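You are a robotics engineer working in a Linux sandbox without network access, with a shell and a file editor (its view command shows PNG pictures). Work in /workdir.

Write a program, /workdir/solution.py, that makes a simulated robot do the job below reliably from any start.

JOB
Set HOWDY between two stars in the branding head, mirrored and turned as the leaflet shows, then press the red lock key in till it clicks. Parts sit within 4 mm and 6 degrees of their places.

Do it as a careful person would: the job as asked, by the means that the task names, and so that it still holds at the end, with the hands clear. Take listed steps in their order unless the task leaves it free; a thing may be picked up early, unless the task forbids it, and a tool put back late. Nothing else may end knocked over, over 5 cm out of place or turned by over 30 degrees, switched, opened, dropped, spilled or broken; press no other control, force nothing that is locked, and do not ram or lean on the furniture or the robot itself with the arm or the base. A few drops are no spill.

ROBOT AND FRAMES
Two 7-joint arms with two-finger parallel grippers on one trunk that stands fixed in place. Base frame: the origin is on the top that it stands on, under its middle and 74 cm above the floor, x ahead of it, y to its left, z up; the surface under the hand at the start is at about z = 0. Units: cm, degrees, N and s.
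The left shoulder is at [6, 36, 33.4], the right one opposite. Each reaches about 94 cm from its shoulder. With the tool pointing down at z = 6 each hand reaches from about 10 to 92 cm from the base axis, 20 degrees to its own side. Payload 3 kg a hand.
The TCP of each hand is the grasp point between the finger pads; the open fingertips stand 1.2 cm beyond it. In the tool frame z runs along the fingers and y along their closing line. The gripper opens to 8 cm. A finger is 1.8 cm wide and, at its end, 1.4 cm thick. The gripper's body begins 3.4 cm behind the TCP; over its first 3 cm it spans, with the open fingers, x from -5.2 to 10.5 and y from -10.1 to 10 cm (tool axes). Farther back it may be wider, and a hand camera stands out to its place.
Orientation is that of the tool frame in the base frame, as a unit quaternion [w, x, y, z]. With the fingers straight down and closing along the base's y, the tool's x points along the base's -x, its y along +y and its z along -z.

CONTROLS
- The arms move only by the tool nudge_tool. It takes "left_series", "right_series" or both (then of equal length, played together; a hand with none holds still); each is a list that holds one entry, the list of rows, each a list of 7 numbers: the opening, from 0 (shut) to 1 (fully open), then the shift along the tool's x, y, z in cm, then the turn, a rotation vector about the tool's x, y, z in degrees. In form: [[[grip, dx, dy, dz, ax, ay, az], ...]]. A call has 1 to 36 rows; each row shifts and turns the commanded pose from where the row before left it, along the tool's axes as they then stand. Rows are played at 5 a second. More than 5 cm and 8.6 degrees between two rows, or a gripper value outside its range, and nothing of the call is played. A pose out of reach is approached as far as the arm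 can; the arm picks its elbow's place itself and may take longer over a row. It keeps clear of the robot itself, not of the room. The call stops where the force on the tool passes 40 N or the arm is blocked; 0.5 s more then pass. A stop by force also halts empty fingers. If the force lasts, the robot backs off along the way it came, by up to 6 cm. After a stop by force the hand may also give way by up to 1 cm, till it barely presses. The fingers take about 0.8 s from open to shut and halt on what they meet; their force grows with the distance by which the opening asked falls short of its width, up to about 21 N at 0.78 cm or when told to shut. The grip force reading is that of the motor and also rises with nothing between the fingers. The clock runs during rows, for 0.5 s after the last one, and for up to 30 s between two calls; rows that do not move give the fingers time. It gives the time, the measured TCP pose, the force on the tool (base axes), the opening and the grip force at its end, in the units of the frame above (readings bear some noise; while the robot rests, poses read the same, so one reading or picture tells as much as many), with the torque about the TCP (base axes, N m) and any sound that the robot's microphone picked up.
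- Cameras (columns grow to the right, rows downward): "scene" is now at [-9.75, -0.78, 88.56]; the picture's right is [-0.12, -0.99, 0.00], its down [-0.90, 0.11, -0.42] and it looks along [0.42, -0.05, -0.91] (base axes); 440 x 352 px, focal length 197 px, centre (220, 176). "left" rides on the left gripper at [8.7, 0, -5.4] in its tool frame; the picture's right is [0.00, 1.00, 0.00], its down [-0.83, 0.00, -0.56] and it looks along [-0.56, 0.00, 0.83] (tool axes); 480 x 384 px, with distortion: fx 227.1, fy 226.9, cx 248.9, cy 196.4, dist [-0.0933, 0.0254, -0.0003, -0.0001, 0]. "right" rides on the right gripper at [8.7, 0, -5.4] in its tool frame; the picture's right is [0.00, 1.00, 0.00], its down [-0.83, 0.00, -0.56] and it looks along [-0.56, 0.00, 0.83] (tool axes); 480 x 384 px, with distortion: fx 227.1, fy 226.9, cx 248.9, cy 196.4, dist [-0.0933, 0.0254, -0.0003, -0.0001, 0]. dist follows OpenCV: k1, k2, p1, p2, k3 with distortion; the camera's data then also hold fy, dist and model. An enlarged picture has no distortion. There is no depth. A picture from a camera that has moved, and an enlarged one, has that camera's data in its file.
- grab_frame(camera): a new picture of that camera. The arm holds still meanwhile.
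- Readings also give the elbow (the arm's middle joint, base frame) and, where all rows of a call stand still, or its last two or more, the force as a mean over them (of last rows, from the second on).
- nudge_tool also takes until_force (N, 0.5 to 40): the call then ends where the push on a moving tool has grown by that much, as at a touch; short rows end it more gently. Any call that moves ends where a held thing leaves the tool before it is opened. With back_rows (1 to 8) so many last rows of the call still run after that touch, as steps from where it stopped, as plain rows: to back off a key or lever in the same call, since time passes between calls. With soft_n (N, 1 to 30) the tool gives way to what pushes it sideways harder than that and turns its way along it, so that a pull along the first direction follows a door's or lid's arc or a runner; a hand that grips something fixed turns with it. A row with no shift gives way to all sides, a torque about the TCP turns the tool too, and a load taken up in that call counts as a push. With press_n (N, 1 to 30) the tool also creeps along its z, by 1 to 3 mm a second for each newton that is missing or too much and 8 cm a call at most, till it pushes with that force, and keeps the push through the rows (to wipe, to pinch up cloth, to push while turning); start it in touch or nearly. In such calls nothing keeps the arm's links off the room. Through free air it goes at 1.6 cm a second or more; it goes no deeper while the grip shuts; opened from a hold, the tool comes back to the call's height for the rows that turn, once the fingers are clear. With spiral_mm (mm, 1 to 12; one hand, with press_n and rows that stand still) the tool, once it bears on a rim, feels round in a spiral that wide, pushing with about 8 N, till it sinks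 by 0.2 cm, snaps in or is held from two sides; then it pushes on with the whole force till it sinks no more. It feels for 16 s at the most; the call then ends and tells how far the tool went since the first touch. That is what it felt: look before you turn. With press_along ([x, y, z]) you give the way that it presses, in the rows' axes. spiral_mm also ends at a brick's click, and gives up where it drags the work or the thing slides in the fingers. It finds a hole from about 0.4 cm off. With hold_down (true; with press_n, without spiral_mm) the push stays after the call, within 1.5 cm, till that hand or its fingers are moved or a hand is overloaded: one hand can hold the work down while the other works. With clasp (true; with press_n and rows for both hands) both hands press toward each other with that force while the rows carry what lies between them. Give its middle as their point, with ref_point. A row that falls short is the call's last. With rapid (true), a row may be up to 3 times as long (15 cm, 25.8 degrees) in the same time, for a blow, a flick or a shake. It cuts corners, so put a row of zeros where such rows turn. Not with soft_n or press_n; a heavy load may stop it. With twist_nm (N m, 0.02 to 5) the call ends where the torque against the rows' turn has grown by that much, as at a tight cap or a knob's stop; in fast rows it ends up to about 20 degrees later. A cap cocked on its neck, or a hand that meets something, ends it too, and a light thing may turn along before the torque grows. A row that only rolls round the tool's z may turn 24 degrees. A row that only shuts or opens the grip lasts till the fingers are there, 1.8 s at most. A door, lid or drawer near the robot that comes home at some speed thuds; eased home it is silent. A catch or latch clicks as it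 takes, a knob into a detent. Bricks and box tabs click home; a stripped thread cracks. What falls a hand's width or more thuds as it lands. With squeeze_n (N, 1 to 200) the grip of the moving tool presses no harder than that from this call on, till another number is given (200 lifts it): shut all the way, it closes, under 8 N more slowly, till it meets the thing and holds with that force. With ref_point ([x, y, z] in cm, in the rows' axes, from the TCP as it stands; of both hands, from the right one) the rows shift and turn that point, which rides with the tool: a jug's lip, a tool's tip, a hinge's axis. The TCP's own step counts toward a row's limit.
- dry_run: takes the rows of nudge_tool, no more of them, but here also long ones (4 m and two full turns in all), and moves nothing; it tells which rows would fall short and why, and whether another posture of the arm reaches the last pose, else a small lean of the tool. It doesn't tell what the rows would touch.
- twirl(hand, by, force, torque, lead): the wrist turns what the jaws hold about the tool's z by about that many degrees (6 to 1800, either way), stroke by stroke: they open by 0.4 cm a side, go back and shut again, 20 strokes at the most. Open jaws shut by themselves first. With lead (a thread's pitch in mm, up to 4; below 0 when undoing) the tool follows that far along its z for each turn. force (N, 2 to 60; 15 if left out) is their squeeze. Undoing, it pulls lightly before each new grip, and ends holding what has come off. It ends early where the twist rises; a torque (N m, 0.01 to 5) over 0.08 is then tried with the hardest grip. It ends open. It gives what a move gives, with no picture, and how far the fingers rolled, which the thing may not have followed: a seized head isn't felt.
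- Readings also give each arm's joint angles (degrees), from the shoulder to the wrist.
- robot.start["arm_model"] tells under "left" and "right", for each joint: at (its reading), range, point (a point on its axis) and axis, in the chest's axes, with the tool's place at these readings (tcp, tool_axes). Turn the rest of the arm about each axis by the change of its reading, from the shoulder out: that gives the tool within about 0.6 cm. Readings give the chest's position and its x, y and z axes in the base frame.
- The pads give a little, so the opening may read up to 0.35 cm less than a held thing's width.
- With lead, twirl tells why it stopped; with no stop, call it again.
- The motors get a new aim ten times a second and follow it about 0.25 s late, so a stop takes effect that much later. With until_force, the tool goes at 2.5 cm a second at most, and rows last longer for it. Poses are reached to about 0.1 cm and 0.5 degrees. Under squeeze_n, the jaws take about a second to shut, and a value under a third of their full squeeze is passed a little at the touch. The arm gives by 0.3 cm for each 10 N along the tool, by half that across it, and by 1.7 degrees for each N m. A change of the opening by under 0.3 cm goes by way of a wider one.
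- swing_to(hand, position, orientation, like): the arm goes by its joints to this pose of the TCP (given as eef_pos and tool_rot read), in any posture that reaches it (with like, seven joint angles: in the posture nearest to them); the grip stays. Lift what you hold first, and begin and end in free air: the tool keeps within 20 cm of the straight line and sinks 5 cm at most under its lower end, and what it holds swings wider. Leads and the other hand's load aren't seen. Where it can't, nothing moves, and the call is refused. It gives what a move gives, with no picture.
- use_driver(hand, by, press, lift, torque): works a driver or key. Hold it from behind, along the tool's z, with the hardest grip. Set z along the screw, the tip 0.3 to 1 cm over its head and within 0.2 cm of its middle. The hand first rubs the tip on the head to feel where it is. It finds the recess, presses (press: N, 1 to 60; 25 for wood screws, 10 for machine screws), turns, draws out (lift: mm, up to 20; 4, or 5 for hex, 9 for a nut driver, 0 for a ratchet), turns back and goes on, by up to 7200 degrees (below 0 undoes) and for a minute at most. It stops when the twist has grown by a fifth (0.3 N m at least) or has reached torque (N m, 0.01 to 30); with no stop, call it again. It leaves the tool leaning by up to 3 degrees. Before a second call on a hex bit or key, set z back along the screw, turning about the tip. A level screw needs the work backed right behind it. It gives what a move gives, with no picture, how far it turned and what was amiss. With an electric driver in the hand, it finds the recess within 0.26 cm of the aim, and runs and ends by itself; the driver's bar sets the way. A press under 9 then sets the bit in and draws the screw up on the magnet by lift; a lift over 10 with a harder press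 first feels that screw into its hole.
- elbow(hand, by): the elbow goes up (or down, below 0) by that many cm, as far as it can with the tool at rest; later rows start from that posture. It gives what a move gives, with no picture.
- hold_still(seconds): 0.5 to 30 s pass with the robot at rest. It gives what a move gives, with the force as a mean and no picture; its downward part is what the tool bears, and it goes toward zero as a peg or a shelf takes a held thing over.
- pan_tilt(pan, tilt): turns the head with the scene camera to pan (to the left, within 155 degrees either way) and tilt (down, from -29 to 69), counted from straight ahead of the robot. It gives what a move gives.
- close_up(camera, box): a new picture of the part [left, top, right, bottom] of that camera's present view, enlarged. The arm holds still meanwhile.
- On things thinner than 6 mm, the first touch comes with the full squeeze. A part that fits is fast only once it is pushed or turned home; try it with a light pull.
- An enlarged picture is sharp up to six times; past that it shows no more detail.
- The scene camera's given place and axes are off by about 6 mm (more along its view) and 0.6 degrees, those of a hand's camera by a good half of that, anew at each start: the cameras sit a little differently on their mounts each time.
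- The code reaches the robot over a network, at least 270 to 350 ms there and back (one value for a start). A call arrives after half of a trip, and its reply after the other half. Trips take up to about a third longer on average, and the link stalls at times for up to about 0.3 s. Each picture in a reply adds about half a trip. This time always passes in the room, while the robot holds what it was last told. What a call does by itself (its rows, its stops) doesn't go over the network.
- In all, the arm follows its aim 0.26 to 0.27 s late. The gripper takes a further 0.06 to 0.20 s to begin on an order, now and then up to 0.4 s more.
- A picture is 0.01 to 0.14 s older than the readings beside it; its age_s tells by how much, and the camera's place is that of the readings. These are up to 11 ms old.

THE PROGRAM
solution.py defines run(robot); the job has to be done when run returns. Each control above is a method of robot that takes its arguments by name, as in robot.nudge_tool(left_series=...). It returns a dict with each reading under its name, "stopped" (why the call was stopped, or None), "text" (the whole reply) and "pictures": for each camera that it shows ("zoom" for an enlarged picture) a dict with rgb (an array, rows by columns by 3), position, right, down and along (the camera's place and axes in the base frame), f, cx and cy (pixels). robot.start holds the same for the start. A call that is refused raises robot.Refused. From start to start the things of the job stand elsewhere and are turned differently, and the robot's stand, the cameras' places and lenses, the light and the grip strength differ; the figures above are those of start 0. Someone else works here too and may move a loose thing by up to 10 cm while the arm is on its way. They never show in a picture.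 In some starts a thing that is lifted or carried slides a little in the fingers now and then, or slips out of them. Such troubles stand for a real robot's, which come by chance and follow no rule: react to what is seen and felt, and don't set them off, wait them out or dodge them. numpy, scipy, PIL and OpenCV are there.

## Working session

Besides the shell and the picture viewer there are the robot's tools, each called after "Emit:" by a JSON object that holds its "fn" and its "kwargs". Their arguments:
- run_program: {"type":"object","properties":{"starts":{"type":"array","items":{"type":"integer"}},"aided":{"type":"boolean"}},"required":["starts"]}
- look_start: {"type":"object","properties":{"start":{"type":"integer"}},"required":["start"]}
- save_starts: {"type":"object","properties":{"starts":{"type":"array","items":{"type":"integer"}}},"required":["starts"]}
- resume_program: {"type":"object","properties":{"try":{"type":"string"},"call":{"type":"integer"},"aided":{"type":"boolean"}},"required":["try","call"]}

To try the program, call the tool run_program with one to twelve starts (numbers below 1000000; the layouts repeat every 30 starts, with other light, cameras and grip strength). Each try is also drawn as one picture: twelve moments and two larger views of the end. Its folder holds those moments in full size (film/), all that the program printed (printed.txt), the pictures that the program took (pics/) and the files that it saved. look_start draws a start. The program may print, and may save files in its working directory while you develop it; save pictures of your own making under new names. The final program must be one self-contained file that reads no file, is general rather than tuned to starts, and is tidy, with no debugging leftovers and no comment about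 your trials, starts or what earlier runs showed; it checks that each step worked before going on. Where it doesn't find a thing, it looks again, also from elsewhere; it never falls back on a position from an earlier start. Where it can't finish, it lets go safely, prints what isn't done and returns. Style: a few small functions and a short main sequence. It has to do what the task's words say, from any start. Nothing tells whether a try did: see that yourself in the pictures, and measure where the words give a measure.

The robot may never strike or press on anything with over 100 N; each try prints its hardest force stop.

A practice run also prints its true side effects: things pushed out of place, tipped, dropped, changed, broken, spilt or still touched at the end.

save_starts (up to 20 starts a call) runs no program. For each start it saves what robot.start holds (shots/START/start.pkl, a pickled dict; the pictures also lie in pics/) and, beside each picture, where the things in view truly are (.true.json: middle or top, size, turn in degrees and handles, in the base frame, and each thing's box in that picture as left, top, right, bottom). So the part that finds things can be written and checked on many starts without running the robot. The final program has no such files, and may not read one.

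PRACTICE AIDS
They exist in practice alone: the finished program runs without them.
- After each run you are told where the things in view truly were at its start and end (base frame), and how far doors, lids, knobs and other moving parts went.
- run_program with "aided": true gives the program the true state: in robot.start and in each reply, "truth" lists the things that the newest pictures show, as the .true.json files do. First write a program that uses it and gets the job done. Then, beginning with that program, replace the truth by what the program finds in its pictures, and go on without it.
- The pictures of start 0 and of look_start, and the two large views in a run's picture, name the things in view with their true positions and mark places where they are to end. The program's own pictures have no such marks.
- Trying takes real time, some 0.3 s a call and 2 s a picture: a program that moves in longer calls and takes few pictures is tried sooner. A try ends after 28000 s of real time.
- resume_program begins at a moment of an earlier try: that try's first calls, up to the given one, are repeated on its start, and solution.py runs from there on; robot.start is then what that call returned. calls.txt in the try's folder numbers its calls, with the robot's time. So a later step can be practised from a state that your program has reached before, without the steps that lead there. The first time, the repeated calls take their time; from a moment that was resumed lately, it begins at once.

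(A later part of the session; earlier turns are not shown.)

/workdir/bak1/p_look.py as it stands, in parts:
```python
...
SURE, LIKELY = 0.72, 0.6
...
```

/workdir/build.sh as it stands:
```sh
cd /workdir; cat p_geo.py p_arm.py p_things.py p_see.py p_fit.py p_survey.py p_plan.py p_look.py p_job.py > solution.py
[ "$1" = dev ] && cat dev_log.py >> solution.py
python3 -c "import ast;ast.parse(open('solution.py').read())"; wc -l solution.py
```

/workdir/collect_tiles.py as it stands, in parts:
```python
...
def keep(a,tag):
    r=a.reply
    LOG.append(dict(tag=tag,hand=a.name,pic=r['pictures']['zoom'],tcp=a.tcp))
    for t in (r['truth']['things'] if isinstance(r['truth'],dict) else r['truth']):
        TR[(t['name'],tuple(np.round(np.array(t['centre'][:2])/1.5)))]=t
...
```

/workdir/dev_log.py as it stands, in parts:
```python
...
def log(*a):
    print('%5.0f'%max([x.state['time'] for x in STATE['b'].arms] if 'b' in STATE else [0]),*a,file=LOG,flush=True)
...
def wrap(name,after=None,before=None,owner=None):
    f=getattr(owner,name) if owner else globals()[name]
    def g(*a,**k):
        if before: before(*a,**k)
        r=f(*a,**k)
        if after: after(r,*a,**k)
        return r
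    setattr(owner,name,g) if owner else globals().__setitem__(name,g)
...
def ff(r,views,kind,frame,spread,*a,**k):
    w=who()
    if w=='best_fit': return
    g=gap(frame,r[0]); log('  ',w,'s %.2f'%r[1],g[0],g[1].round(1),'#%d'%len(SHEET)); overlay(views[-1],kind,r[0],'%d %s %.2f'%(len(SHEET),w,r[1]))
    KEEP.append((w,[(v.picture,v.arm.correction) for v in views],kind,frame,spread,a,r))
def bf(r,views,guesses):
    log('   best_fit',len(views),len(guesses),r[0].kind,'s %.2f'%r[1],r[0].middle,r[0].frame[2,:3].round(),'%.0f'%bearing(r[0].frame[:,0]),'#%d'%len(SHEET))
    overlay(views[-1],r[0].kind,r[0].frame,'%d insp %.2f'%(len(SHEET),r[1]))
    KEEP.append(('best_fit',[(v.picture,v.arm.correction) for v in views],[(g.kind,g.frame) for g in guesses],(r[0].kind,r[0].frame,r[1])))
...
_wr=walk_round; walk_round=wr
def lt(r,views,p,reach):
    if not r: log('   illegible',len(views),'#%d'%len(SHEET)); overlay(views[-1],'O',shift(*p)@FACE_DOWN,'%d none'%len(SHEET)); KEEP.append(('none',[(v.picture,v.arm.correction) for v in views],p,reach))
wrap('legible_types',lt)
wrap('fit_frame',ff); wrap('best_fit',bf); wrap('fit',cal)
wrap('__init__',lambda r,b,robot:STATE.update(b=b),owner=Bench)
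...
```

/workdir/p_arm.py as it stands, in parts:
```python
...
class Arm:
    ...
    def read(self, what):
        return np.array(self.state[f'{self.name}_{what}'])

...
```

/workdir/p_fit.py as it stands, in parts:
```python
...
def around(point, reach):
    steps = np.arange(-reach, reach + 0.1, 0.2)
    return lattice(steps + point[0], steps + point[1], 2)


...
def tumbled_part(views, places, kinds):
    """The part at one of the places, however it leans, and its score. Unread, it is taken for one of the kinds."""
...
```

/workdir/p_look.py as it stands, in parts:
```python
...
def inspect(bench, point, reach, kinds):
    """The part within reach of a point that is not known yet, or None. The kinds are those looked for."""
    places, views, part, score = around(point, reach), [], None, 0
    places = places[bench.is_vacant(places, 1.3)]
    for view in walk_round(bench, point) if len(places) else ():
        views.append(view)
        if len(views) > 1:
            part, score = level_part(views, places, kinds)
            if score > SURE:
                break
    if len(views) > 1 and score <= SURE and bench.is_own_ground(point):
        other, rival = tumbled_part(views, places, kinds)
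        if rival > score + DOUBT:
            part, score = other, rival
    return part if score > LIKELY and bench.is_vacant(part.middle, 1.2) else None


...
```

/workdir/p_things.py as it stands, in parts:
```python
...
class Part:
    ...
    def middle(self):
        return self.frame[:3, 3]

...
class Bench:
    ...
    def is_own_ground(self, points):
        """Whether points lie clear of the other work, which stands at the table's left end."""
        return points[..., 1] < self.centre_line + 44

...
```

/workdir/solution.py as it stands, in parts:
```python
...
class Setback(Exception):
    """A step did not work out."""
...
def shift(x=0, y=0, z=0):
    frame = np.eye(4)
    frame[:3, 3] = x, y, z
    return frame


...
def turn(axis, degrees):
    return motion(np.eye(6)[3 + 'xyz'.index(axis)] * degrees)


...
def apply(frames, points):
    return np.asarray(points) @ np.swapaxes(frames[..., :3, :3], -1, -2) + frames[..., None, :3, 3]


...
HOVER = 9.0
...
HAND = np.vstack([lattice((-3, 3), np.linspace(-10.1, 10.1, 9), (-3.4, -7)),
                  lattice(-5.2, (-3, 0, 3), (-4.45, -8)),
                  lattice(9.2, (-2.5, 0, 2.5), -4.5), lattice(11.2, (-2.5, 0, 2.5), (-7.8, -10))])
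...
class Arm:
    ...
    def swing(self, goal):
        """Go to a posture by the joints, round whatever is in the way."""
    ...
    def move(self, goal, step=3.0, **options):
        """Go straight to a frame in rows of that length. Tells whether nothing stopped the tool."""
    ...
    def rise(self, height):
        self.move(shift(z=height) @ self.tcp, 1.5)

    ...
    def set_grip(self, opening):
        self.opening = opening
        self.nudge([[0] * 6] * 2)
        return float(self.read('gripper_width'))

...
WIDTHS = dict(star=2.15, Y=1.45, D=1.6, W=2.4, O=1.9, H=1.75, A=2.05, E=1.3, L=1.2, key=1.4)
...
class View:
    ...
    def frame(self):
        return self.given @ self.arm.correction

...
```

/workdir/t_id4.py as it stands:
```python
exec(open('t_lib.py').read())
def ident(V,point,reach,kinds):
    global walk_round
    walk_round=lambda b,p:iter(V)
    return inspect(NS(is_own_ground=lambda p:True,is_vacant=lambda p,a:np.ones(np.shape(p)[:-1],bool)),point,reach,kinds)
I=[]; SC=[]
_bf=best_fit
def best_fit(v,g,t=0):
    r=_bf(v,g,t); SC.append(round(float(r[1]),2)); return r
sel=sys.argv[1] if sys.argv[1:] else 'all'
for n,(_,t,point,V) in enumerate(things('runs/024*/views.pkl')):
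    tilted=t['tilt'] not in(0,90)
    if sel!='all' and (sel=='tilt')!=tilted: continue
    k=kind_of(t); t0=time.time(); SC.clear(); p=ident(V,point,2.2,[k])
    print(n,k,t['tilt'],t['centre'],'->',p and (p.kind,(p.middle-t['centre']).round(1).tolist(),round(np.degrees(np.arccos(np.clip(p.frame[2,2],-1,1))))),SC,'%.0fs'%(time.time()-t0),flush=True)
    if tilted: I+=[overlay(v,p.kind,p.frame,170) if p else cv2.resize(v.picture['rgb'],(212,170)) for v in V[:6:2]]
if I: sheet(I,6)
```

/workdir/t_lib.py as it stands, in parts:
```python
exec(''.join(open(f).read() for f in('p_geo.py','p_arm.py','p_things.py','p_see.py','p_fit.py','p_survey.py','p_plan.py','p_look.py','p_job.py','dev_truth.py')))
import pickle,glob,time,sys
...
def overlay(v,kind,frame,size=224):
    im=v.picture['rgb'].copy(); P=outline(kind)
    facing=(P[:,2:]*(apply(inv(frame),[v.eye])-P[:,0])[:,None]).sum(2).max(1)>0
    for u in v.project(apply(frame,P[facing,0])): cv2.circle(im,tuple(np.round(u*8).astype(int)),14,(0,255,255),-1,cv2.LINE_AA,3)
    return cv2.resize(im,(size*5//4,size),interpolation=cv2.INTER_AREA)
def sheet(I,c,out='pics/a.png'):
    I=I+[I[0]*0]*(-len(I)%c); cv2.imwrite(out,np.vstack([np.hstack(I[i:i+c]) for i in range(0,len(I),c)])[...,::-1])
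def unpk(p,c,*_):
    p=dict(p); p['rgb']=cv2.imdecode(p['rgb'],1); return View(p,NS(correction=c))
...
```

```bash
cd /workdir && python3 - <<'EOF'
def sub(f,a,b):
    s=open(f).read(); assert s.count(a)==1,(f,a,s.count(a)); open(f,'w').write(s.replace(a,b))
s=open('p_look.py').read()
if '            if score > SURE:\n                return part\n' in s:
    sub('p_look.py','''            if score > SURE:
                return part
    if len(views) > 1 and bench.is_own_ground(point):
''','''            if score > SURE:
                break
    if len(views) > 1 and score <= SURE and bench.is_own_ground(point):
''')
EOF
sed -n '/^def inspect/,/^def shows_top/p' p_look.py
cat > t_false.py <<'EOF'
exec(open('t_lib.py').read())
seen=[]; I=[]
for run in sys.argv[2:]:
    K=pickle.load(open('runs/%s/keep.pkl'%run,'rb'))
    for i,k in enumerate(K):
        if k[0]=='none' and len(k[1])>=5 and i+1<len(K) and K[i+1][0]=='best_fit' and len(K[i+1][1])==len(k[1]) and K[i+1][3][2]<0.6:
            p=k[2]
            if any(r==run and norm(p-q)<2.5 for r,q in seen) or sum(r==run for r,q in seen)>=7: continue
            seen.append((run,p)); V=[unpk(*v) for v in k[1]]
            part,s=tumbled_part(V,around(p,2.2),['Y','W'])
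            print(run,p.round(1),len(V),part.kind,part.middle.round(1),'%.2f'%s,'old %.2f'%K[i+1][3][2],flush=True); I.append(overlay(V[0],part.kind,part.frame,150))
sheet(I,7,'pics/%s.png'%sys.argv[1])
EOF
(OMP_NUM_THREADS=1 timeout 540 python3 t_false.py b 022_start172 022_start176 > o_0.txt 2>&1 &); OMP_NUM_THREADS=1 timeout 540 python3 t_false.py a 022_start156 022_start153 022_start178 022_start166; cat o_0.txt
```

```text
def inspect(bench, point, reach, kinds):
    """The part within reach of a point that is not known yet, or None. The kinds are those looked for."""
    places, views, part, score = around(point, reach), [], None, 0
    places = places[bench.is_vacant(places, 1.3)]
    for view in walk_round(bench, point) if len(places) else ():
        views.append(view)
        if len(views) > 1:
            part, score = level_part(views, places, kinds)
            if score > SURE:
                break
    if len(views) > 1 and score <= SURE and bench.is_own_ground(point):
        other, rival = tumbled_part(views, places, kinds)
        if rival > score + DOUBT:
            part, score = other, rival
    return part if score > LIKELY and bench.is_vacant(part.middle, 1.2) else None


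def shows_top(view, part):
Traceback (most recent call last):
  File "/workdir/t_false.py", line 12, in <module>
    sheet(I,7,'pics/%s.png'%sys.argv[1])
    ~~~~~^^^^^^^^^^^^^^^^^^^^^^^^^^^^^^^
  File "<string>", line 24, in sheet
IndexError: list index out of rangeTraceback (most recent call last):
  File "/workdir/t_false.py", line 12, in <module>
    sheet(I,7,'pics/%s.png'%sys.argv[1])
    ~~~~~^^^^^^^^^^^^^^^^^^^^^^^^^^^^^^^
  File "<string>", line 24, in sheet
IndexError: list index out of range
```

```bash
cd /workdir && grep -c "inspect.*-> None" runs/022_*/log.txt; grep -h "inspect.*-> None" runs/022_start172/log.txt | head -12; python3 - <<'EOF'
import pickle
K=pickle.load(open('/workdir/runs/022_start172/keep.pkl','rb'))
n=0
for i,k in enumerate(K):
    if k[0]=='none' and len(k[1])>=5:
        print(i,len(k[1]),k[2].round(1),[(q[0],len(q[1])) for q in K[i+1:i+3]]); n+=1
        if n>8: break
EOF
```

```text
runs/022_start153/log.txt:1
runs/022_start156/log.txt:30
runs/022_start159/log.txt:0
runs/022_start162/log.txt:0
runs/022_start164/log.txt:5
runs/022_start165/log.txt:0
runs/022_start166/log.txt:0
runs/022_start172/log.txt:32
runs/022_start173/log.txt:0
runs/022_start176/log.txt:0
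runs/022_start177/log.txt:0
runs/022_start178/log.txt:0
 1259    inspect [27.69 12.43  1.4 ] 2.2 ['O'] -> None
 1397    inspect [ 41.61 -16.6    1.4 ] 2.2 ['O'] -> None
 1439    inspect [40.46 12.75  1.4 ] 2.2 ['O'] -> None
 1482    inspect [27.69 12.39  1.4 ] 2.2 ['O'] -> None
 1817    inspect [ 41.62 -16.65   1.4 ] 2.2 ['O'] -> None
 1859    inspect [40.42 12.7   1.4 ] 2.2 ['O'] -> None
 1903    inspect [27.71 12.3   1.4 ] 2.2 ['O'] -> None
 1978    inspect [28.18 16.13  1.4 ] 2.2 ['O'] -> None
 2109    inspect [27.68 12.38  1.4 ] 2.2 ['O'] -> None
 2163    inspect [ 41.68 -16.54   1.4 ] 2.2 ['O'] -> None
 2232    inspect [40.44 12.77  1.4 ] 2.2 ['O'] -> None
 2379    inspect [ 41.67 -16.58   1.4 ] 2.2 ['O'] -> None
13 5 [ 36.1 -12.5   1.4] [('none', 6), ('none', 7)]
14 6 [ 36.1 -12.5   1.4] [('none', 7), ('<genexpr>', 7)]
15 7 [ 36.1 -12.5   1.4] [('<genexpr>', 7), ('<genexpr>', 7)]
223 5 [27.7 12.4  1.4] [('none', 6), ('none', 7)]
224 6 [27.7 12.4  1.4] [('none', 7), ('none', 8)]
225 7 [27.7 12.4  1.4] [('none', 8), ('<genexpr>', 8)]
226 8 [27.7 12.4  1.4] [('<genexpr>', 8), ('<genexpr>', 8)]
261 5 [ 41.6 -16.6   1.4] [('none', 6), ('<genexpr>', 6)]
262 6 [ 41.6 -16.6   1.4] [('<genexpr>', 6), ('<genexpr>', 6)]
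```

```bash
cd /workdir && python3 - <<'EOF'
s=open('t_false.py').read()
s=s.replace("    for i,k in enumerate(K):","    K=[k for k in K if k[0]!='<genexpr>']\n    for i,k in enumerate(K):")
open('t_false.py','w').write(s)
EOF
(OMP_NUM_THREADS=1 timeout 540 python3 t_false.py b 022_start172 022_start164 > o_0.txt 2>&1 &); OMP_NUM_THREADS=1 timeout 540 python3 t_false.py a 022_start156 022_start153; sleep 45; cat o_0.txt
```

```text
022_start156 [ 38.9 -13.5   1.4] 7 Y [ 38.5 -13.5   0.3] 0.30 old 0.20
022_start156 [41.6 15.4  1.4] 7 Y [41.5 16.3  0.5] 0.29 old 0.21
022_start156 [ 26.1 -13.6   1.4] 7 W [ 27.6 -12.3   2.3] 0.25 old 0.19
022_start156 [45.  30.5  1.4] 8 W [41.7 29.1  2. ] 0.59 old 0.25
022_start156 [ 26.1 -29.1   1.4] 7 W [ 29.2 -29.6   2.2] 0.19 old 0.13
022_start153 [24.4 11.5  1.6] 7 W [22.9 13.8  4.2] 0.14 old 0.04
022_start172 [27.7 12.4  1.4] 8 Y [27.7 13.1  0.3] 0.30 old 0.17
022_start172 [ 41.6 -16.6   1.4] 6 W [ 39.8 -15.2   2. ] 0.20 old 0.10
022_start172 [40.5 12.7  1.4] 6 Y [37.6 15.4  2. ] 0.73 old 0.16
022_start172 [28.2 16.1  1.4] 8 W [30.4 20.8  2. ] 0.31 old 0.13
022_start172 [28.1 29.6  1.4] 7 W [30.4 29.5  2.3] 0.17 old 0.10
022_start172 [ 29.6 -31.5   1.4] 7 W [ 32.1 -31.6   2.1] 0.18 old 0.09
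022_start172 [ 40.  -32.3   1.4] 7 Y [ 41.1 -30.2   2.1] 0.14 old 0.15
022_start164 [ 40.4 -17.    1.4] 7 Y [ 40.4 -17.1   0.3] 0.39 old 0.21
```

```bash
cd /workdir && cat > dev_drop.py <<'EOF'


# ---- dev only: drop held parts in awkward places, to practise the recovery
DROPS={}
def drop_target(b,name,rng,part):
    L=sum(map(WIDTHS.get,b.seated))-7.5; H=b.head; sgn=rng.choice([-1,1])
    if name=='wedge': return H@shift(L+WIDTHS[part.kind]/2+rng.uniform(.3,1),sgn*.3,4.0)@turn('x',sgn*38)
    if name=='channel': return H@shift(min(6,L+rng.uniform(2,4)),0,5.2)@turn('y',sgn*48)
    if name=='head': return H@shift(rng.uniform(L+1,7),rng.uniform(-1.5,1.5),7)@turn('z',rng.uniform(0,360))@turn('x',rng.uniform(-20,20))
    if name=='leaflet': return b.leaflet@shift(rng.choice([-1,1])*rng.uniform(8,19),-1.6,3.2)@turn('z',rng.uniform(0,360))
    if name=='shaft': return H@shift(sgn*1.9,rng.uniform(4.3,7),3.4)@turn('z',rng.uniform(0,360))@turn('x',rng.uniform(-30,30))
    if name=='grip': return H@shift(sgn*2.6,rng.uniform(10,15),3.6)@turn('z',rng.uniform(0,360))@turn('x',rng.uniform(-30,30))
    if name=='side': return H@shift(rng.uniform(-7,7),-3.9,3.6)@turn('z',rng.uniform(0,360))@turn('x',rng.uniform(-30,30))
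    if name=='decoy':
        p=[q for q in b.loose if q.kind in 'AEL']; p=p[rng.integers(len(p))]
        return shift(*p.middle)@turn('z',rng.uniform(0,360))@shift(2.6,0,2.0)@turn('z',rng.uniform(0,360))
    if name=='end': return H@shift(sgn*10.4,rng.uniform(-2,2),3.6)@turn('z',rng.uniform(0,360))@turn('x',rng.uniform(-30,30))
NAMES=['wedge','leaflet','channel','decoy','head','shaft','wedge','side','grip','channel','end']
_take=take
def take(part,way):
    _take(part,way); b=STATE['b']; n=len(b.seated)
    if not DROPS:
        seed=int(abs(b.arms[0].robot.start['left_eef_pos'][0])*100); rng=np.random.default_rng(seed); k=seed%len(NAMES)
        DROPS.update(rng=rng,todo={int(i):NAMES[(k+j)%len(NAMES)] for j,i in enumerate(sorted(rng.choice(8,3,replace=False)))})
    if n in DROPS['todo'] and part.frame[2,2]>.9:
        name=DROPS['todo'].pop(n); rng=DROPS['rng']; arm=way.arm
        goals=np.array([drop_target(b,name,rng,part) for _ in range(40)]); tools=goals@way.grip
        postures,costs=arm.postures(tools,HOVER); costs[tools[:,2,2]>-.6]=np.inf; costs[apply(tools,HAND)[...,2].min(1)<4.4]=np.inf
        i=np.argmin(np.where(costs<5,0,costs))
        if not np.isfinite(costs[i]): log('DROP not possible',name); return
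        arm.swing(postures[i]); arm.move(shift(z=1)@tools[i],until_force=3) and arm.move(tools[i],.3,until_force=2.5)
        arm.set_grip(min(8,float(arm.read('gripper_width'))+1.5)); arm.rise(HOVER)
        log('DROP',name,part.kind,goals[i][:3,3]); print('DROP',name,part.kind,goals[i][:3,3])
        raise Setback('dev drop')
EOF
python3 - <<'EOF'
s=open('/workdir/dev_log.py').read()
s=s.replace("def bf(r,views,guesses):\n","def bf(r,views,guesses,tilt=0):\n    if not guesses: return\n")
s=s.replace("r[0].frame[2,:3].round(),","r[0].frame[2,:3].round(1),")
i=s.index('def lt(r'); j=s.index("wrap('fit_frame'")
s=s[:i]+s[j:]
s=s.replace("if w=='best_fit': return","if w in('best_fit','tumbled_part'): return")
s=s.replace("wrap('fit_frame',ff)","wrap('shows_top',lambda r,v,p:r or log('   shows_top NO',p.kind))\nwrap('fit_frame',ff)")
open('/workdir/dev_log.py','w').write(s)
EOF
sh build.sh dev && cat dev_drop.py >> solution.py && python3 -c "import ast;ast.parse(open('solution.py').read())" && OMP_NUM_THREADS=1 timeout 300 python3 t_plan.py 0 4
```

```text
1363 solution.py
0 6s star:r3.4 Y:l2.0 vD:r1.2 W:l0.9 O:r1.0 H:r1.6/12 star:l1.4 key:l1.4 
4 13s star*:l3.9/50 vvl1.1 vY:l2.6 vD:r2.1/12 W*:r2.3/-32 r2.2/12 O:l1.0 vH:l1.3 star:l2.3/-12 vkey:l1.7 v
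```

Emit:
{"fn": "run_program", "kwargs": {"starts": [0,2,5,7,11,18,19,20,29,3,6,27], "aided": true}}

```text
start 0: the program ran to its end; ended at 4713 s after 2417 calls; force stops 0; side effects: none; picture: runs/025_start0/film.png
truly, at the start (base frame, cm): branding head middle [39.6, -2.0, 1.4], turned -90.0 degrees; star type middle [21.0, 1.4, 1.2], turned -24.0 degrees; letter y type middle [48.1, -14.7, 1.2], turned 34.0 degrees; letter w type middle [37.5, -20.9, 2.0], turned -34.0 degrees; letter o type middle [46.4, -20.3, 1.2], turned 174.0 degrees; star type middle [18.9, 20.8, 1.2], turned -105.0 degrees; howdy hat brand leaflet middle [64.4, 3.4, 13.3], turned -90.0 degrees; type board middle [31.4, -25.6, 0.4], turned -95.0 degrees; type board middle [32.8, 19.7, 0.4], turned -102.0 degrees
truly, at the end (base frame, cm): branding head middle [39.6, -2.0, 1.4], turned -90.0 degrees; star type middle [32.0, 3.8, 2.7], turned -2.0 degrees; letter y type middle [48.1, -14.7, 1.2], turned 34.0 degrees; star type middle [41.0, -46.1, 1.2], turned -88.0 degrees; bead board middle [34.0, 94.0, 0.8], turned -90.0 degrees
Looking again, since the star is not where it was
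DROP channel star [32.    2.41  5.2 ]
Looking again, since dev drop
Looking again, since the star does not go into the channel
Looking again, since the star does not go into the channel
Looking again, since the star does not go into the channel
Looking again, since the star does not go into the channel
Looking again, since the star does not go into the channel
Looking again, since the star does not go into the channel
Looking again, since the star does not go into the channel
Looking again, since the star does not go into the channel
Looking again, since the star does not go into the channel
Looking again, since the star does not go into the channel
Looking again, since the star does not go into the channel
Looking again, since the star does not go into the channel
Looking again, since the star does not go into the channel
Looking again, since the star does not go into the channel
Looking again, since the star does not go into the channel
Looking again, since the star does not go into the channel
Looking again, since the star does not go into the channel
Looking again, since the star does not go into the channel
Not done: set the star, set the Y, set the D, set the W, set the O, set the H, set the star, set the key, press the key home.
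real 5266 s, sim 4713 s

start 2: the program ran to its end; ended at 4317 s after 1844 calls; force stops 0; side effects: none; picture: runs/025_start2/film.png
truly, at the start (base frame, cm): branding head middle [33.8, -8.6, 1.4], turned 2.0 degrees; star type middle [17.4, -3.4, 1.2], turned 174.0 degrees; letter y type middle [32.7, -40.9, 1.2], turned -175.0 degrees; letter o type middle [46.0, -36.7, 1.2], turned -156.0 degrees; letter h type middle [42.9, 5.4, 1.2], turned -134.0 degrees; lock key middle [31.7, -30.5, 2.5], turned 78.0 degrees; howdy hat brand leaflet middle [59.9, 2.4, 13.3], turned -83.0 degrees; type board middle [34.0, -29.5, 0.4], turned -90.0 degrees; letter e type middle [40.5, 13.8, 2.0], turned -93.0 degrees
truly, at the end (base frame, cm): branding head middle [33.8, -8.6, 1.4], turned 2.0 degrees; star type middle [27.7, -16.4, 2.8], turned 2.0 degrees; letter y type middle [29.5, -16.4, 2.8], turned 2.0 degrees; letter d type middle [31.9, -11.9, 1.0], turned -167.0 degrees; letter o type middle [46.0, -36.7, 1.2], turned -156.0 degrees; letter h type middle [42.9, 5.4, 1.2], turned -134.0 degrees; bead board middle [34.0, 89.0, 0.8], turned -90.0 degrees
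DROP decoy star [37.9  13.2   3.58]
Looking again, since dev drop
Looking again, since the left arm stopped short
DROP head Y [ 38.73 -16.36   7.  ]
Looking again, since dev drop
DROP shaft D [32.02 -9.81  3.4 ]
Looking again, since dev drop
Looking again, since the D is out of reach
Looking again, since the D is out of reach
Looking again, since the D is out of reach
Looking again, since the D is out of reach
Looking again, since the D is out of reach
Looking again, since the D is out of reach
Looking again, since the D is out of reach
Looking again, since the D is out of reach
Looking again, since the D is out of reach
Looking again, since the D is out of reach
Looking again, since the D is out of reach
Looking again, since the D is out of reach
Looking again, since the D is out of reach
Looking again, since the D is out of reach
Looking again, since the D is out of reach
Looking again, since the D is out of reach
Not done: set the D, set the W, set the O, set the H, set the star, set the key, press the key home.
real 5501 s, sim 4317 s

start 5: the program ran to its end; ended at 5031 s after 2591 calls; force stops 0; side effects: none; picture: runs/025_start5/film.png
truly, at the start (base frame, cm): branding head middle [25.5, 0.9, 1.4], turned 88.0 degrees; letter d type middle [51.7, -10.1, 1.2], turned 110.0 degrees; letter w type middle [48.0, 6.8, 1.2], turned -80.0 degrees; letter o type middle [42.0, -34.1, 2.0], turned 30.0 degrees; letter h type middle [39.5, -1.3, 1.2], turned -2.0 degrees; lock key middle [41.8, -20.2, 2.5], turned 153.0 degrees; howdy hat brand leaflet middle [64.9, -1.8, 13.3], turned -89.0 degrees; type board middle [45.2, -27.0, 0.4], turned -90.0 degrees; type board middle [34.0, 20.5, 0.4], turned -90.0 degrees
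truly, at the end (base frame, cm): branding head middle [25.5, 0.9, 1.4], turned 88.0 degrees; star type middle [24.7, -25.2, 1.2], turned -175.0 degrees; letter d type middle [51.7, -10.1, 1.2], turned 110.0 degrees; letter w type middle [48.0, 6.8, 1.2], turned -80.0 degrees; letter h type middle [39.5, -1.3, 1.2], turned -2.0 degrees; star type middle [32.9, -4.8, 2.7], turned 171.0 degrees; lock key middle [41.8, -20.2, 2.5], turned 153.0 degrees
DROP channel star [32.95 -3.81  5.2 ]
Looking again, since dev drop
Looking again, since the left arm found no free way
Looking again, since the star is not where it was
Looking again, since the star does not go into the channel
Looking again, since the star does not go into the channel
Looking again, since the star does not go into the channel
Looking again, since the star does not go into the channel
Looking again, since the star does not go into the channel
Looking again, since the star does not go into the channel
Looking again, since the star does not go into the channel
Looking again, since the star does not go into the channel
Looking again, since the star does not go into the channel
Looking again, since the star does not go into the channel
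Looking again, since the star does not go into the channel
Looking again, since the star does not go into the channel
Looking again, since the star does not go into the channel
Looking again, since the star does not go into the channel
Looking again, since the star does not go into the channel
Looking again, since the star does not go into the channel
Looking again, since the star does not go into the channel
Not done: set the star, set the Y, set the D, set the W, set the O, set the H, set the star, set the key, press the key home.
real 5649 s, sim 5031 s

start 7: the program ran to its end; ended at 3788 s after 1656 calls; force stops 0; side effects: none; picture: runs/025_start7/film.png
truly, at the start (base frame, cm): branding head middle [40.6, -12.7, 1.4], turned -87.0 degrees; star type middle [18.3, -18.4, 1.2], turned -90.0 degrees; letter y type middle [23.0, -26.8, 1.2], turned -89.0 degrees; letter w type middle [24.7, -32.9, 1.2], turned 147.0 degrees; letter o type middle [33.6, -49.1, 1.2], turned 68.0 degrees; letter h type middle [19.1, -6.3, 1.2], turned 38.0 degrees; lock key middle [39.4, -31.5, 2.5], turned 176.0 degrees; howdy hat brand leaflet middle [64.5, -11.5, 13.3], turned -87.0 degrees; type board middle [40.6, -34.3, 0.4], turned -95.0 degrees; letter e type middle [37.6, 5.3, 2.0], turned -90.0 degrees; type board middle [34.0, 10.5, 0.4], turned -90.0 degrees
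truly, at the end (base frame, cm): branding head middle [40.6, -12.7, 1.4], turned -87.0 degrees; letter o type middle [37.9, -16.2, 1.0], turned -172.0 degrees
DROP head D [ 32.59 -19.87   7.  ]
Looking again, since dev drop
DROP shaft O [ 38.2  -14.74   3.4 ]
Looking again, since dev drop
Looking again, since the O was not found
Looking again, since the O was not found
Looking again, since the O is out of reach
Looking again, since the O is out of reach
Looking again, since the O is out of reach
Looking again, since the O was not found
Looking again, since the O is out of reach
Looking again, since the O is out of reach
Looking again, since the O is out of reach
Looking again, since the O is out of reach
Looking again, since the O is out of reach
Looking again, since the O was not found
Looking again, since the O is out of reach
Looking again, since the O is out of reach
Looking again, since the O is out of reach
Looking again, since the O is out of reach
Looking again, since the O is out of reach
Looking again, since the O was not found
Not done: set the O, set the H, set the star, set the key, press the key home.
real 4764 s, sim 3788 s

start 11: the program ran to its end; ended at 2557 s after 1125 calls; force stops 0; side effects: none; picture: runs/025_start11/film.png
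truly, at the start (base frame, cm): branding head middle [37.4, 2.8, 1.4], turned -91.0 degrees; star type middle [38.1, 15.0, 1.2], turned -42.0 degrees; letter d type middle [17.2, 25.9, 1.2], turned -71.0 degrees; letter w type middle [21.5, -22.4, 1.2], turned -113.0 degrees; letter o type middle [43.5, -28.9, 2.0], turned -12.0 degrees; letter h type middle [48.1, 22.9, 1.2], turned -89.0 degrees; star type middle [20.0, 3.2, 1.2], turned 86.0 degrees; lock key middle [33.5, -22.3, 2.5], turned -80.0 degrees; howdy hat brand leaflet middle [62.5, 4.0, 13.3], turned -93.0 degrees; letter a type middle [37.6, 30.7, 2.0], turned -90.0 degrees; type board middle [34.0, 25.5, 0.4], turned -90.0 degrees; type board middle [37.1, -21.7, 0.4], turned -80.0 degrees
truly, at the end (base frame, cm): branding head middle [37.4, 2.8, 1.4], turned -91.0 degrees; star type middle [29.9, 9.4, 2.8], turned -91.0 degrees; letter y type middle [29.9, 7.6, 2.8], turned -91.0 degrees; letter d type middle [29.9, 6.1, 2.8], turned -91.0 degrees; letter w type middle [29.9, 4.1, 2.8], turned -91.0 degrees; letter o type middle [29.8, 1.9, 2.8], turned 89.0 degrees; letter h type middle [29.8, 0.1, 2.8], turned -91.0 degrees; star type middle [29.7, -1.9, 2.8], turned -91.0 degrees; lock key middle [29.7, -3.8, 3.3], turned 89.0 degrees
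Looking again, since the left arm stopped (left hand): the held thing left the tool; the commanded pose is now the measured one
Looking again, since the left arm stopped (left hand): the held thing left the tool; the commanded pose is now the measured one
Looking again, since the part slipped out of the fingers
Looking again, since the left arm stopped (left hand): the held thing left the tool; the commanded pose is now the measured one
DROP channel star [29.75 -3.06  5.2 ]
Looking again, since dev drop
Looking again, since the part slipped out of the fingers
Looking again, since the part slipped out of the fingers
Done: the row is set and the key has clicked.
real 3116 s, sim 2556 s

start 18: the program ran to its end; ended at 2873 s after 1337 calls; force stops 0; side effects: none; picture: runs/025_start18/film.png
truly, at the start (base frame, cm): branding head middle [39.7, -4.5, 1.4], turned -93.0 degrees; letter y type middle [45.8, -33.5, 1.2], turned -79.0 degrees; letter d type middle [49.5, 18.1, 2.0], turned -23.0 degrees; letter w type middle [34.6, -31.1, 2.0], turned 72.0 degrees; letter o type middle [40.5, 9.4, 2.0], turned 151.0 degrees; lock key middle [30.7, -27.3, 2.5], turned -136.0 degrees; howdy hat brand leaflet middle [63.4, -3.5, 13.3], turned -89.0 degrees; letter e type middle [45.5, 11.8, 2.0], turned -98.0 degrees; letter a type middle [47.0, 22.1, 2.0], turned -98.0 degrees; letter l type middle [39.1, 17.9, 2.0], turned -98.0 degrees; type board middle [42.7, 17.4, 0.4], turned -98.0 degrees; type board middle [33.7, -25.4, 0.4], turned -90.0 degrees
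truly, at the end (base frame, cm): branding head middle [39.7, -4.5, 1.4], turned -93.0 degrees; letter y type middle [32.3, 0.4, 2.8], turned -93.0 degrees; letter d type middle [32.2, -1.1, 2.8], turned -93.0 degrees; letter w type middle [32.1, -3.1, 2.8], turned -93.0 degrees; letter o type middle [32.0, -5.2, 2.8], turned -93.0 degrees; letter h type middle [36.2, -0.7, 1.0], turned -7.0 degrees; star type middle [32.4, 2.2, 2.8], turned -93.0 degrees
DROP decoy Y [37.43 19.99  3.58]
Looking again, since dev drop
DROP head W [32.17 -3.03  7.  ]
Looking again, since dev drop
Looking again, since the W is not where it was
DROP shaft H [36.63 -2.46  3.4 ]
Looking again, since dev drop
Looking again, since the H is out of reach
Looking again, since the H is out of reach
Looking again, since the H is out of reach
Looking again, since the H is out of reach
Looking again, since the H is out of reach
Looking again, since the H is out of reach
Looking again, since the H is out of reach
Looking again, since the H is out of reach
Looking again, since the H is out of reach
Looking again, since the H is out of reach
Looking again, since the H is out of reach
Looking again, since the H is out of reach
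Looking again, since the H is out of reach
Looking again, since the H is out of reach
Looking again, since the H is out of reach
Looking again, since the H is out of reach
Not done: set the H, set the star, set the key, press the key home.
real 3736 s, sim 2873 s

start 19: the program ran to its end; ended at 776 s after 377 calls; force stops 0; side effects: none; picture: runs/025_start19/film.png
truly, at the start (base frame, cm): branding head middle [40.5, 9.9, 1.4], turned -85.0 degrees; howdy hat brand leaflet middle [65.6, 2.7, 13.3], turned -91.0 degrees; type board middle [26.4, 33.3, 0.4], turned -96.0 degrees
truly, at the end (base frame, cm): branding head middle [40.5, 10.0, 1.4], turned -85.0 degrees; letter d type middle [32.7, 12.4, 2.8], turned -85.0 degrees; letter w type middle [32.9, 10.4, 2.8], turned -85.0 degrees; letter o type middle [33.1, 8.2, 2.8], turned -85.0 degrees; letter h type middle [33.2, 6.4, 2.8], turned 95.0 degrees; star type middle [33.4, 4.5, 2.8], turned -85.0 degrees; lock key middle [33.6, 2.6, 3.3], turned 95.0 degrees
Done: the row is set and the key has clicked.
real 1184 s, sim 776 s

start 20: the program ran to its end; ended at 2150 s after 985 calls; force stops 0; side effects: none; picture: runs/025_start20/film.png
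truly, at the start (base frame, cm): branding head middle [40.5, -6.1, 1.4], turned -89.0 degrees; star type middle [36.3, -37.6, 2.0], turned 76.0 degrees; letter y type middle [41.5, -30.7, 2.0], turned 116.0 degrees; letter d type middle [44.7, 7.1, 1.2], turned -116.0 degrees; letter w type middle [24.5, -27.7, 1.2], turned 11.0 degrees; howdy hat brand leaflet middle [63.5, -3.0, 13.3], turned -93.0 degrees; type board middle [37.8, -32.9, 0.4], turned -91.0 degrees
truly, at the end (base frame, cm): branding head middle [40.6, -6.1, 1.4], turned -89.0 degrees; star type middle [33.0, -11.0, 2.8], turned -89.0 degrees; letter y type middle [32.9, -1.6, 2.8], turned -89.0 degrees; letter d type middle [33.0, -3.1, 2.8], turned -89.0 degrees; letter w type middle [32.9, -5.1, 2.8], turned -89.0 degrees; letter o type middle [33.0, -7.2, 2.8], turned 91.0 degrees; letter h type middle [33.0, -9.1, 2.8], turned 91.0 degrees; lock key middle [33.0, -12.9, 3.3], turned 91.0 degrees; bare hat pin middle [35.0, 69.0, 10.0], turned -90.0 degrees; bead board middle [34.0, 89.0, 0.8], turned -90.0 degrees
DROP shaft star [39.07 -8.05  3.4 ]
Looking again, since dev drop
DROP side H [ 29.07 -10.01   3.6 ]
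Looking again, since dev drop
Looking again, since the H is not where it was
Looking again, since the H is not where it was
Looking again, since the H is not where it was
Looking again, since the H is not where it was
Done: the row is set and the key has clicked.
real 2955 s, sim 2150 s

start 29: the program ran to its end; ended at 1747 s after 794 calls; force stops 0; side effects: none; picture: runs/025_start29/film.png
truly, at the start (base frame, cm): branding head middle [40.5, -3.1, 1.4], turned -85.0 degrees; star type middle [25.6, -7.9, 1.2], turned 166.0 degrees; letter d type middle [21.1, 27.1, 2.0], turned 11.0 degrees; letter w type middle [19.0, -24.4, 2.0], turned 96.0 degrees; letter o type middle [39.9, -17.0, 1.2], turned 61.0 degrees; star type middle [38.7, 21.8, 1.2], turned 44.0 degrees; howdy hat brand leaflet middle [64.8, -4.8, 13.3], turned -93.0 degrees; letter a type middle [30.2, 25.9, 2.0], turned -95.0 degrees; type board middle [26.1, 21.1, 0.4], turned -95.0 degrees
truly, at the end (base frame, cm): branding head middle [40.5, -3.1, 1.4], turned -85.0 degrees; letter w type middle [32.9, -2.6, 2.8], turned -85.0 degrees; letter o type middle [33.1, -4.8, 2.8], turned 95.0 degrees; letter h type middle [33.2, -6.6, 2.8], turned 95.0 degrees; star type middle [33.4, -8.5, 2.8], turned -85.0 degrees; lock key middle [33.5, -10.5, 3.3], turned 94.0 degrees; bead board middle [34.0, 94.0, 0.8], turned -90.0 degrees
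Looking again, since the left arm found no free way
DROP head Y [33.28 -8.07  7.  ]
Looking again, since dev drop
Looking again, since the part slipped out of the fingers
DROP shaft key [39.62 -5.14  3.4 ]
Looking again, since dev drop
Done: the row is set and the key has clicked.
real 2258 s, sim 1747 s

start 3: the program ran to its end; ended at 4370 s after 1810 calls; force stops 0; side effects: none; picture: runs/025_start3/film.png
truly, at the start (base frame, cm): branding head middle [39.0, 15.3, 1.4], turned -89.0 degrees; star type middle [47.9, 32.2, 1.2], turned 133.0 degrees; letter e type middle [37.6, 35.3, 2.0], turned -90.0 degrees; howdy hat brand leaflet middle [62.9, 23.1, 13.3], turned -93.0 degrees; letter a type middle [37.6, 45.7, 2.0], turned -90.0 degrees; letter l type middle [30.4, 40.5, 2.0], turned -90.0 degrees; type board middle [34.0, 40.5, 0.4], turned -90.0 degrees; type board middle [30.8, -8.9, 0.4], turned -106.0 degrees
truly, at the end (base frame, cm): branding head middle [39.0, 15.3, 1.4], turned -89.0 degrees; star type middle [47.9, 32.2, 1.2], turned 133.0 degrees; letter d type middle [31.3, 18.3, 2.8], turned -89.0 degrees; letter w type middle [35.7, 12.0, 1.0], turned 90.0 degrees
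DROP head Y [30.08 16.42  7.  ]
Looking again, since dev drop
DROP shaft W [36.96 13.42  3.4 ]
Looking again, since dev drop
Looking again, since the W is out of reach
Looking again, since the W was not found
Looking again, since the W is out of reach
Looking again, since the W is out of reach
Looking again, since the W is out of reach
Looking again, since the W is out of reach
Looking again, since the W is out of reach
Looking again, since the W is out of reach
Looking again, since the W is out of reach
Looking again, since the W is out of reach
Looking again, since the W is out of reach
Looking again, since the W is out of reach
Looking again, since the W is out of reach
Looking again, since the W was not found
Looking again, since the W is out of reach
Looking again, since the W is out of reach
Looking again, since the W is out of reach
Looking again, since the W is out of reach
Not done: set the W, set the O, set the H, set the star, set the key, press the key home.
real 5447 s, sim 4369 s

start 6: the program ran to its end; ended at 4429 s after 2470 calls; force stops 0; side effects: none; picture: runs/025_start6/film.png
truly, at the start (base frame, cm): branding head middle [39.8, -1.1, 1.4], turned -89.0 degrees; star type middle [44.4, -20.1, 1.2], turned -33.0 degrees; letter w type middle [44.0, -13.3, 1.2], turned -47.0 degrees; howdy hat brand leaflet middle [64.3, -1.6, 13.3], turned -89.0 degrees; letter a type middle [41.7, 29.0, 2.0], turned -104.0 degrees; type board middle [37.0, 24.9, 0.4], turned -104.0 degrees; type board middle [32.2, -21.0, 0.4], turned -89.0 degrees
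truly, at the end (base frame, cm): branding head middle [39.8, -1.1, 1.4], turned -89.0 degrees; star type middle [32.0, 5.2, 2.8], turned -89.0 degrees; letter y type middle [45.4, -38.9, 1.2], turned 45.0 degrees; letter w type middle [44.0, -13.3, 1.2], turned -47.0 degrees; star type middle [30.1, 0.6, 3.6], turned 175.0 degrees; bead board middle [34.0, 94.0, 0.8], turned -90.0 degrees
DROP head star [30.97  3.44  7.  ]
Looking again, since dev drop
Looking again, since the Y does not go into the channel
Looking again, since the Y does not go into the channel
Looking again, since the Y does not go into the channel
Looking again, since the Y does not go into the channel
Looking again, since the Y does not go into the channel
Looking again, since the Y does not go into the channel
Looking again, since the Y does not go into the channel
Looking again, since the Y does not go into the channel
Looking again, since the Y does not go into the channel
Looking again, since the Y does not go into the channel
Looking again, since the Y does not go into the channel
Looking again, since the Y does not go into the channel
Looking again, since the Y does not go into the channel
Looking again, since the Y does not go into the channel
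Looking again, since the Y does not go into the channel
Looking again, since the Y does not go into the channel
Looking again, since the Y does not go into the channel
Looking again, since the Y does not go into the channel
Looking again, since the Y does not go into the channel
Not done: set the Y, set the D, set the W, set the O, set the H, set the star, set the key, press the key home.
real 5152 s, sim 4429 s

start 27: the program ran to its end; ended at 1113 s after 522 calls; force stops 0; side effects: none; picture: runs/025_start27/film.png
truly, at the start (base frame, cm): branding head middle [39.6, 9.9, 1.4], turned -95.0 degrees; letter d type middle [45.1, 28.7, 1.2], turned 141.0 degrees; letter o type middle [51.4, -29.0, 1.2], turned 141.0 degrees; howdy hat brand leaflet middle [63.7, 15.6, 13.3], turned -86.0 degrees; type board middle [27.9, 33.5, 0.4], turned -95.0 degrees; type board middle [29.2, -11.5, 0.4], turned -99.0 degrees
truly, at the end (base frame, cm): branding head middle [39.5, 9.9, 1.4], turned -95.0 degrees; letter d type middle [32.3, 13.6, 2.8], turned -95.0 degrees; letter w type middle [32.1, 11.7, 2.8], turned -95.0 degrees; letter o type middle [31.9, 9.5, 2.8], turned 85.0 degrees; letter h type middle [31.7, 7.7, 2.8], turned -95.0 degrees; star type middle [31.5, 5.7, 2.8], turned -95.0 degrees; lock key middle [31.4, 3.8, 3.3], turned -95.0 degrees
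DROP channel D [31.92 10.58  5.2 ]
Looking again, since dev drop
Done: the row is set and the key has clicked.
real 1524 s, sim 1113 s
```

```bash
cd /workdir; grep -h "DROP not" runs/025_*/log.txt | awk '{print $5}' | sort | uniq -c; for r in 29 5; do echo == $r; grep -n -B6 -A3 "no free way" runs/025_start$r/log.txt | cut -c1-200 | head -24; done; echo == 2;  grep -n -B8 "stopped short" runs/025_start2/log.txt | cut -c1-200; echo == 20; grep -n -B5 "H is not where" runs/025_start20/log.txt | cut -c1-170; echo == 7;  grep -n -B7 "O was not found" runs/025_start7/log.txt | cut -c1-170 | head -26
```

```text
      1 channel
      1 decoy
      3 leaflet
      3 wedge
== 29
11-  247    best_fit 2 2 star s 1.01 [25.51 -7.83  1.15] [-0. -0.  1.] 166 #9
12-  247    inspect [25.66 -7.87  1.58] 1 ['star'] -> star
13-  247 PLAN star left cost 0.8 last True [32.37  2.7   2.75] lean -0 grip [-0.   -0.    1.33] [  66.   12.   -0.  142.    0.   27. -128.]
14-  253    relocate s 1.12 [ 0.01 -0.01  0.  ] [-0.  -0.   0.4] #10
15-  257    relocate s 1.09 [0.04 0.01 0.  ] [ 0.  0. -0.] #11
16-  265      grip 1.93
17:  281 SETBACK the left arm found no free way
18-  302      move left {'until_force': 2.5} step 0.2 left [ 0.03 -0.02 -0.83] F [ 0.3 -0.8  0.2] stopped in row 13 (left hand): the force 
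19-  359    head_in s 0.84 [ 0.03 -0.05  0.  ] [ 0.   0.  -1.3] #12
20-  359    is_seated s 0.22 [ 0.31 -0.18 -0.4 ] [0. 0. 0.] #13
== 5
24-  394    best_fit 3 1 star s 0.76 [32.88 -4.7   2.67] [ 1. -0.  0.] 111 #16
25-  394    inspect [32.81 -4.49  2.  ] 2.2 ['star'] -> star
26-  394 parts [('A', 37.7, 25.9, 1), ('L', 30.3, 20.6, 1), ('W', 47.9, 6.6, 1), ('star', 25.5, -36.4, 1), ('Y', 33.5, -27.1, 1), ('D', 51.5, -10.2, 1), ('H', 39.5, -1.2, 1), ('O', 42.1, -34.2, 1), ('
27-  402    best_fit 2 2 star s 0.83 [ 25.55 -36.43   1.15] [0. 0. 1.] -179 #17
28-  402    inspect [ 25.53 -36.38   1.58] 1 ['star'] -> star
29-  402 PLAN star left cost 3.1 last True [32.83 -5.71  2.75] lean -0 grip [-0.    0.    1.33] [ 55.  55.  29.  72. -28.  59. -91.]
30:  419 SETBACK the left arm found no free way
31-  474    head_in s 0.79 [-0.06 -0.09  0.  ] [ 0.   0.  -0.1] #18
32-  474    is_seated s 0.21 [ 0.22 -0.01 -0.19] [0.  0.  0.9] #19
33-  496    best_fit 2 6 key s 1.00 [ 41.8  -20.19   2.5 ] [0. 0. 1.] 152 #20
--
86- 1082    inspect [ 47.86 -18.11   2.  ] 2.2 ['star'] -> None
87- 1128    best_fit 6 8 star s 0.18 [ 51.48 -34.55   0.9 ] [-0.3 -0.9 -0.2] 175 #50
88- 1128    inspect [ 51.44 -35.21   2.  ] 2.2 ['star'] -> None
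89- 1156    swing off by 30 [ 10.  -0.  18. 152. -31.  24.  89.] [ 41.  -0. -12. 152. -31.  24.  89.]
90- 1188    best_fit 6 8 star s 0.17 [ 51.85 -18.7    2.31] [0.7 0.  0.7] 177 #51
91- 1188    inspect [ 51.24 -19.5    2.  ] 2.2 ['star'] -> None
92: 1249 SETBACK the left arm found no free way
93- 1251    best_fit 7 8 star s 0.31 [ 41.83 -20.05   2.13] [-0.6  0.  -0.8] -24 #52
94- 1251    inspect [ 38.94 -19.42   2.  ] 2.2 ['star'] -> None
95- 1329    best_fit 7 8 star s 0.28 [37.64 27.8   1.88] [-1. -0.  0.] -120 #53
== 2
17-  256    inspect [ 31.82 -30.1    2.  ] 2.2 ['key'] -> key
18-  256 parts [('star', 38.0, 13.3, 1), ('star', 25.6, 18.8, 1), ('O', 46.0, -36.8, 1), ('L', 33.5, 19.3, 1), ('A', 41.1, 24.1, 1), ('H', 42.9, 5.3, 1), ('D', 30.3, 25.1, 1), ('W', 16.0, -24.8, 1), (
19-  272    best_fit 2 2 star s 0.91 [38.05 13.26  1.95] [-0.  0.  1.] -101 #11
20-  272    inspect [38.04 13.33  1.58] 1 ['star'] -> star
21-  272 PLAN star left cost 2.2 last True [ 27.75 -16.43   2.75] lean -0 grip [-0.    0.    1.33] [ 35.  -1.   0. 158.  -0.  23. -66.]
22-  289    relocate s 1.10 [0.17 0.02 0.  ] [ 0.  -0.  -0.3] #12
23-  296    relocate s 1.10 [ 0.05 -0.    0.  ] [-0.   0.   0.1] #13
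24-  300      move left {'until_force': 5} step 0.4 left [ 0.09 -0.04 -1.09] F [-0.3 -0.2 -0.4] stopped in row 3 (left hand): the force  
25:  300 SETBACK the left arm stopped short
== 20
112-  853    best_fit 7 1 H s 0.72 [28.88 -7.58  1.  ] [ 0. -1.  0.] -4 #63
113-  853    inspect [28.92 -7.55  1.  ] 1 ['H'] -> H
114-  853 PLAN H left cost 1.3 last False [18.   -2.25  1.  ] lean -0 grip [-0.4  -0.73  0.  ] [  63.   14.   -0.  139.    0.   27. -121.]
115-  875    relocate s 0.78 [ 0.03  0.   -0.02] [ 0.  -0.7  0. ] #64
116-  881    relocate s 0.49 [-0.22 -0.    0.01] [ 0.  -2.3  0. ] #65
117:  881 SETBACK the H is not where it was
--
140- 1087    best_fit 7 1 H s 0.72 [28.88 -7.56  1.  ] [ 0. -1.  0.] -4 #84
141- 1087    inspect [28.94 -7.55  1.  ] 1 ['H'] -> H
142- 1087 PLAN H left cost 1.3 last False [18.   -2.25  1.  ] lean -0 grip [-0.4  -0.73  0.  ] [  63.   14.   -0.  139.    0.   27. -121.]
143- 1109    relocate s 0.78 [ 0.    0.   -0.04] [-0.  -0.9  0. ] #85
144- 1115    relocate s 0.51 [-0.19  0.    0.01] [-0.  -1.9  0. ] #86
145: 1115 SETBACK the H is not where it was
--
165- 1301    best_fit 7 1 H s 0.72 [28.89 -7.57  1.  ] [ 0. -1. -0.] -4 #102
166- 1301    inspect [28.97 -7.55  1.  ] 1 ['H'] -> H
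167- 1301 PLAN H left cost 1.3 last False [18.   -2.25  1.  ] lean -0 grip [-0.4  -0.73 -0.  ] [  63.   14.   -0.  139.    0.   27. -121.]
168- 1320    relocate s 0.78 [-0.01  0.   -0.02] [-0.  -0.7 -0. ] #103
169- 1324    relocate s 0.44 [-0.13  0.    0.01] [-0.  -1.3 -0. ] #104
170: 1324 SETBACK the H is not where it was
--
193- 1527    best_fit 7 8 H s 0.71 [28.88 -7.57  1.  ] [ 0. -1. -0.] -4 #123
194- 1527    inspect [28.93 -7.54  1.  ] 1 ['H'] -> H
195- 1527 PLAN H left cost 1.3 last False [18.   -2.25  1.  ] lean -0 grip [-0.4  -0.73  0.  ] [  63.   14.   -0.  139.    0.   27. -121.]
196- 1545    relocate s 0.79 [ 0.01  0.   -0.05] [ 0.  -0.6  0. ] #124
197- 1553    relocate s 0.44 [-0.19  0.    0.06] [ 0.  -2.2  0. ] #125
198: 1553 SETBACK the H is not where it was
== 7
131- 1478    inspect [27.73  2.87  2.  ] 2.2 ['O'] -> None
132- 1562 SETBACK the left arm found no free way
133- 1575    best_fit 8 8 O s 0.18 [ 33.84 -23.44   2.27] [0.6 0.  0.8] -91 #71
134- 1575    inspect [ 35.1  -25.34   2.  ] 2.2 ['O'] -> None
135- 1655    best_fit 7 8 O s 0.24 [ 46.2  -42.08   0.5 ] [-0.9  0.3 -0.4] 133 #72
136- 1655    inspect [ 46.44 -42.61   2.  ] 2.2 ['O'] -> None
137- 1655 parts [('star', 30.3, 24.7, 1), ('L', 30.3, 10.5, 1), ('H', 19.4, -6.2, 1), ('A', 37.6, 15.5, 1), ('E', 37.7, 5.4, 1), ('key', 39.4, -31.5, 1), ('D', 37.6, -16.
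138: 1655 SETBACK the O was not found
--
145- 1746    best_fit 2 6 key s 1.00 [ 39.39 -31.53   2.5 ] [0. 0. 1.] -5 #79
146- 1746    inspect [ 39.59 -31.34   2.  ] 2.2 ['key'] -> key
147- 1760    best_fit 3 2 O s 0.96 [ 37.95 -16.24   1.  ] [ 0. -1. -0.] -172 #80
148- 1760    inspect [ 37.52 -15.8    2.  ] 2.2 ['O'] -> O
149- 1760 parts [('star', 30.3, 24.7, 1), ('L', 30.5, 10.8, 1), ('H', 19.2, -6.3, 1), ('A', 37.6, 15.5, 1), ('E', 37.6, 5.4, 1), ('key', 39.4, -31.5, 1), ('O', 38.0, -16.
150- 1768    best_fit 2 1 D s 0.85 [ 37.6  -16.32   0.8 ] [-1.  0.  0.] -11 #81
151- 1768    inspect [ 37.95 -16.24   1.  ] 1 ['O'] -> D
152: 1768 SETBACK the O was not found
--
215- 2420    inspect [ 56.72 -22.67   2.  ] 2.2 ['O'] -> None
216- 2468    best_fit 7 8 O s 0.30 [39.57 15.71  1.95] [-0. -0. -1.] 179 #121
217- 2468    inspect [41.04 14.97  2.  ] 2.2 ['O'] -> None
218- 2518    inspect [31.03 38.33  2.  ] 2.2 ['O'] -> None
219- 2540    best_fit 2 2 E s 0.84 [37.52  5.22  1.95] [0. 0. 1.] -90 #122
220- 2540    inspect [40.27  2.79  2.  ] 2.2 ['O'] -> None
221- 2540 parts [('star', 30.4, 24.6, 1), ('H', 19.2, -6.0, 1), ('L', 30.4, 10.8, 1), ('A', 37.7, 15.5, 1), ('E', 37.6, 5.4, 1), ('key', 39.4, -31.5, 1), ('D', 37.7, -16.
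222: 2540 SETBACK the O was not found
```

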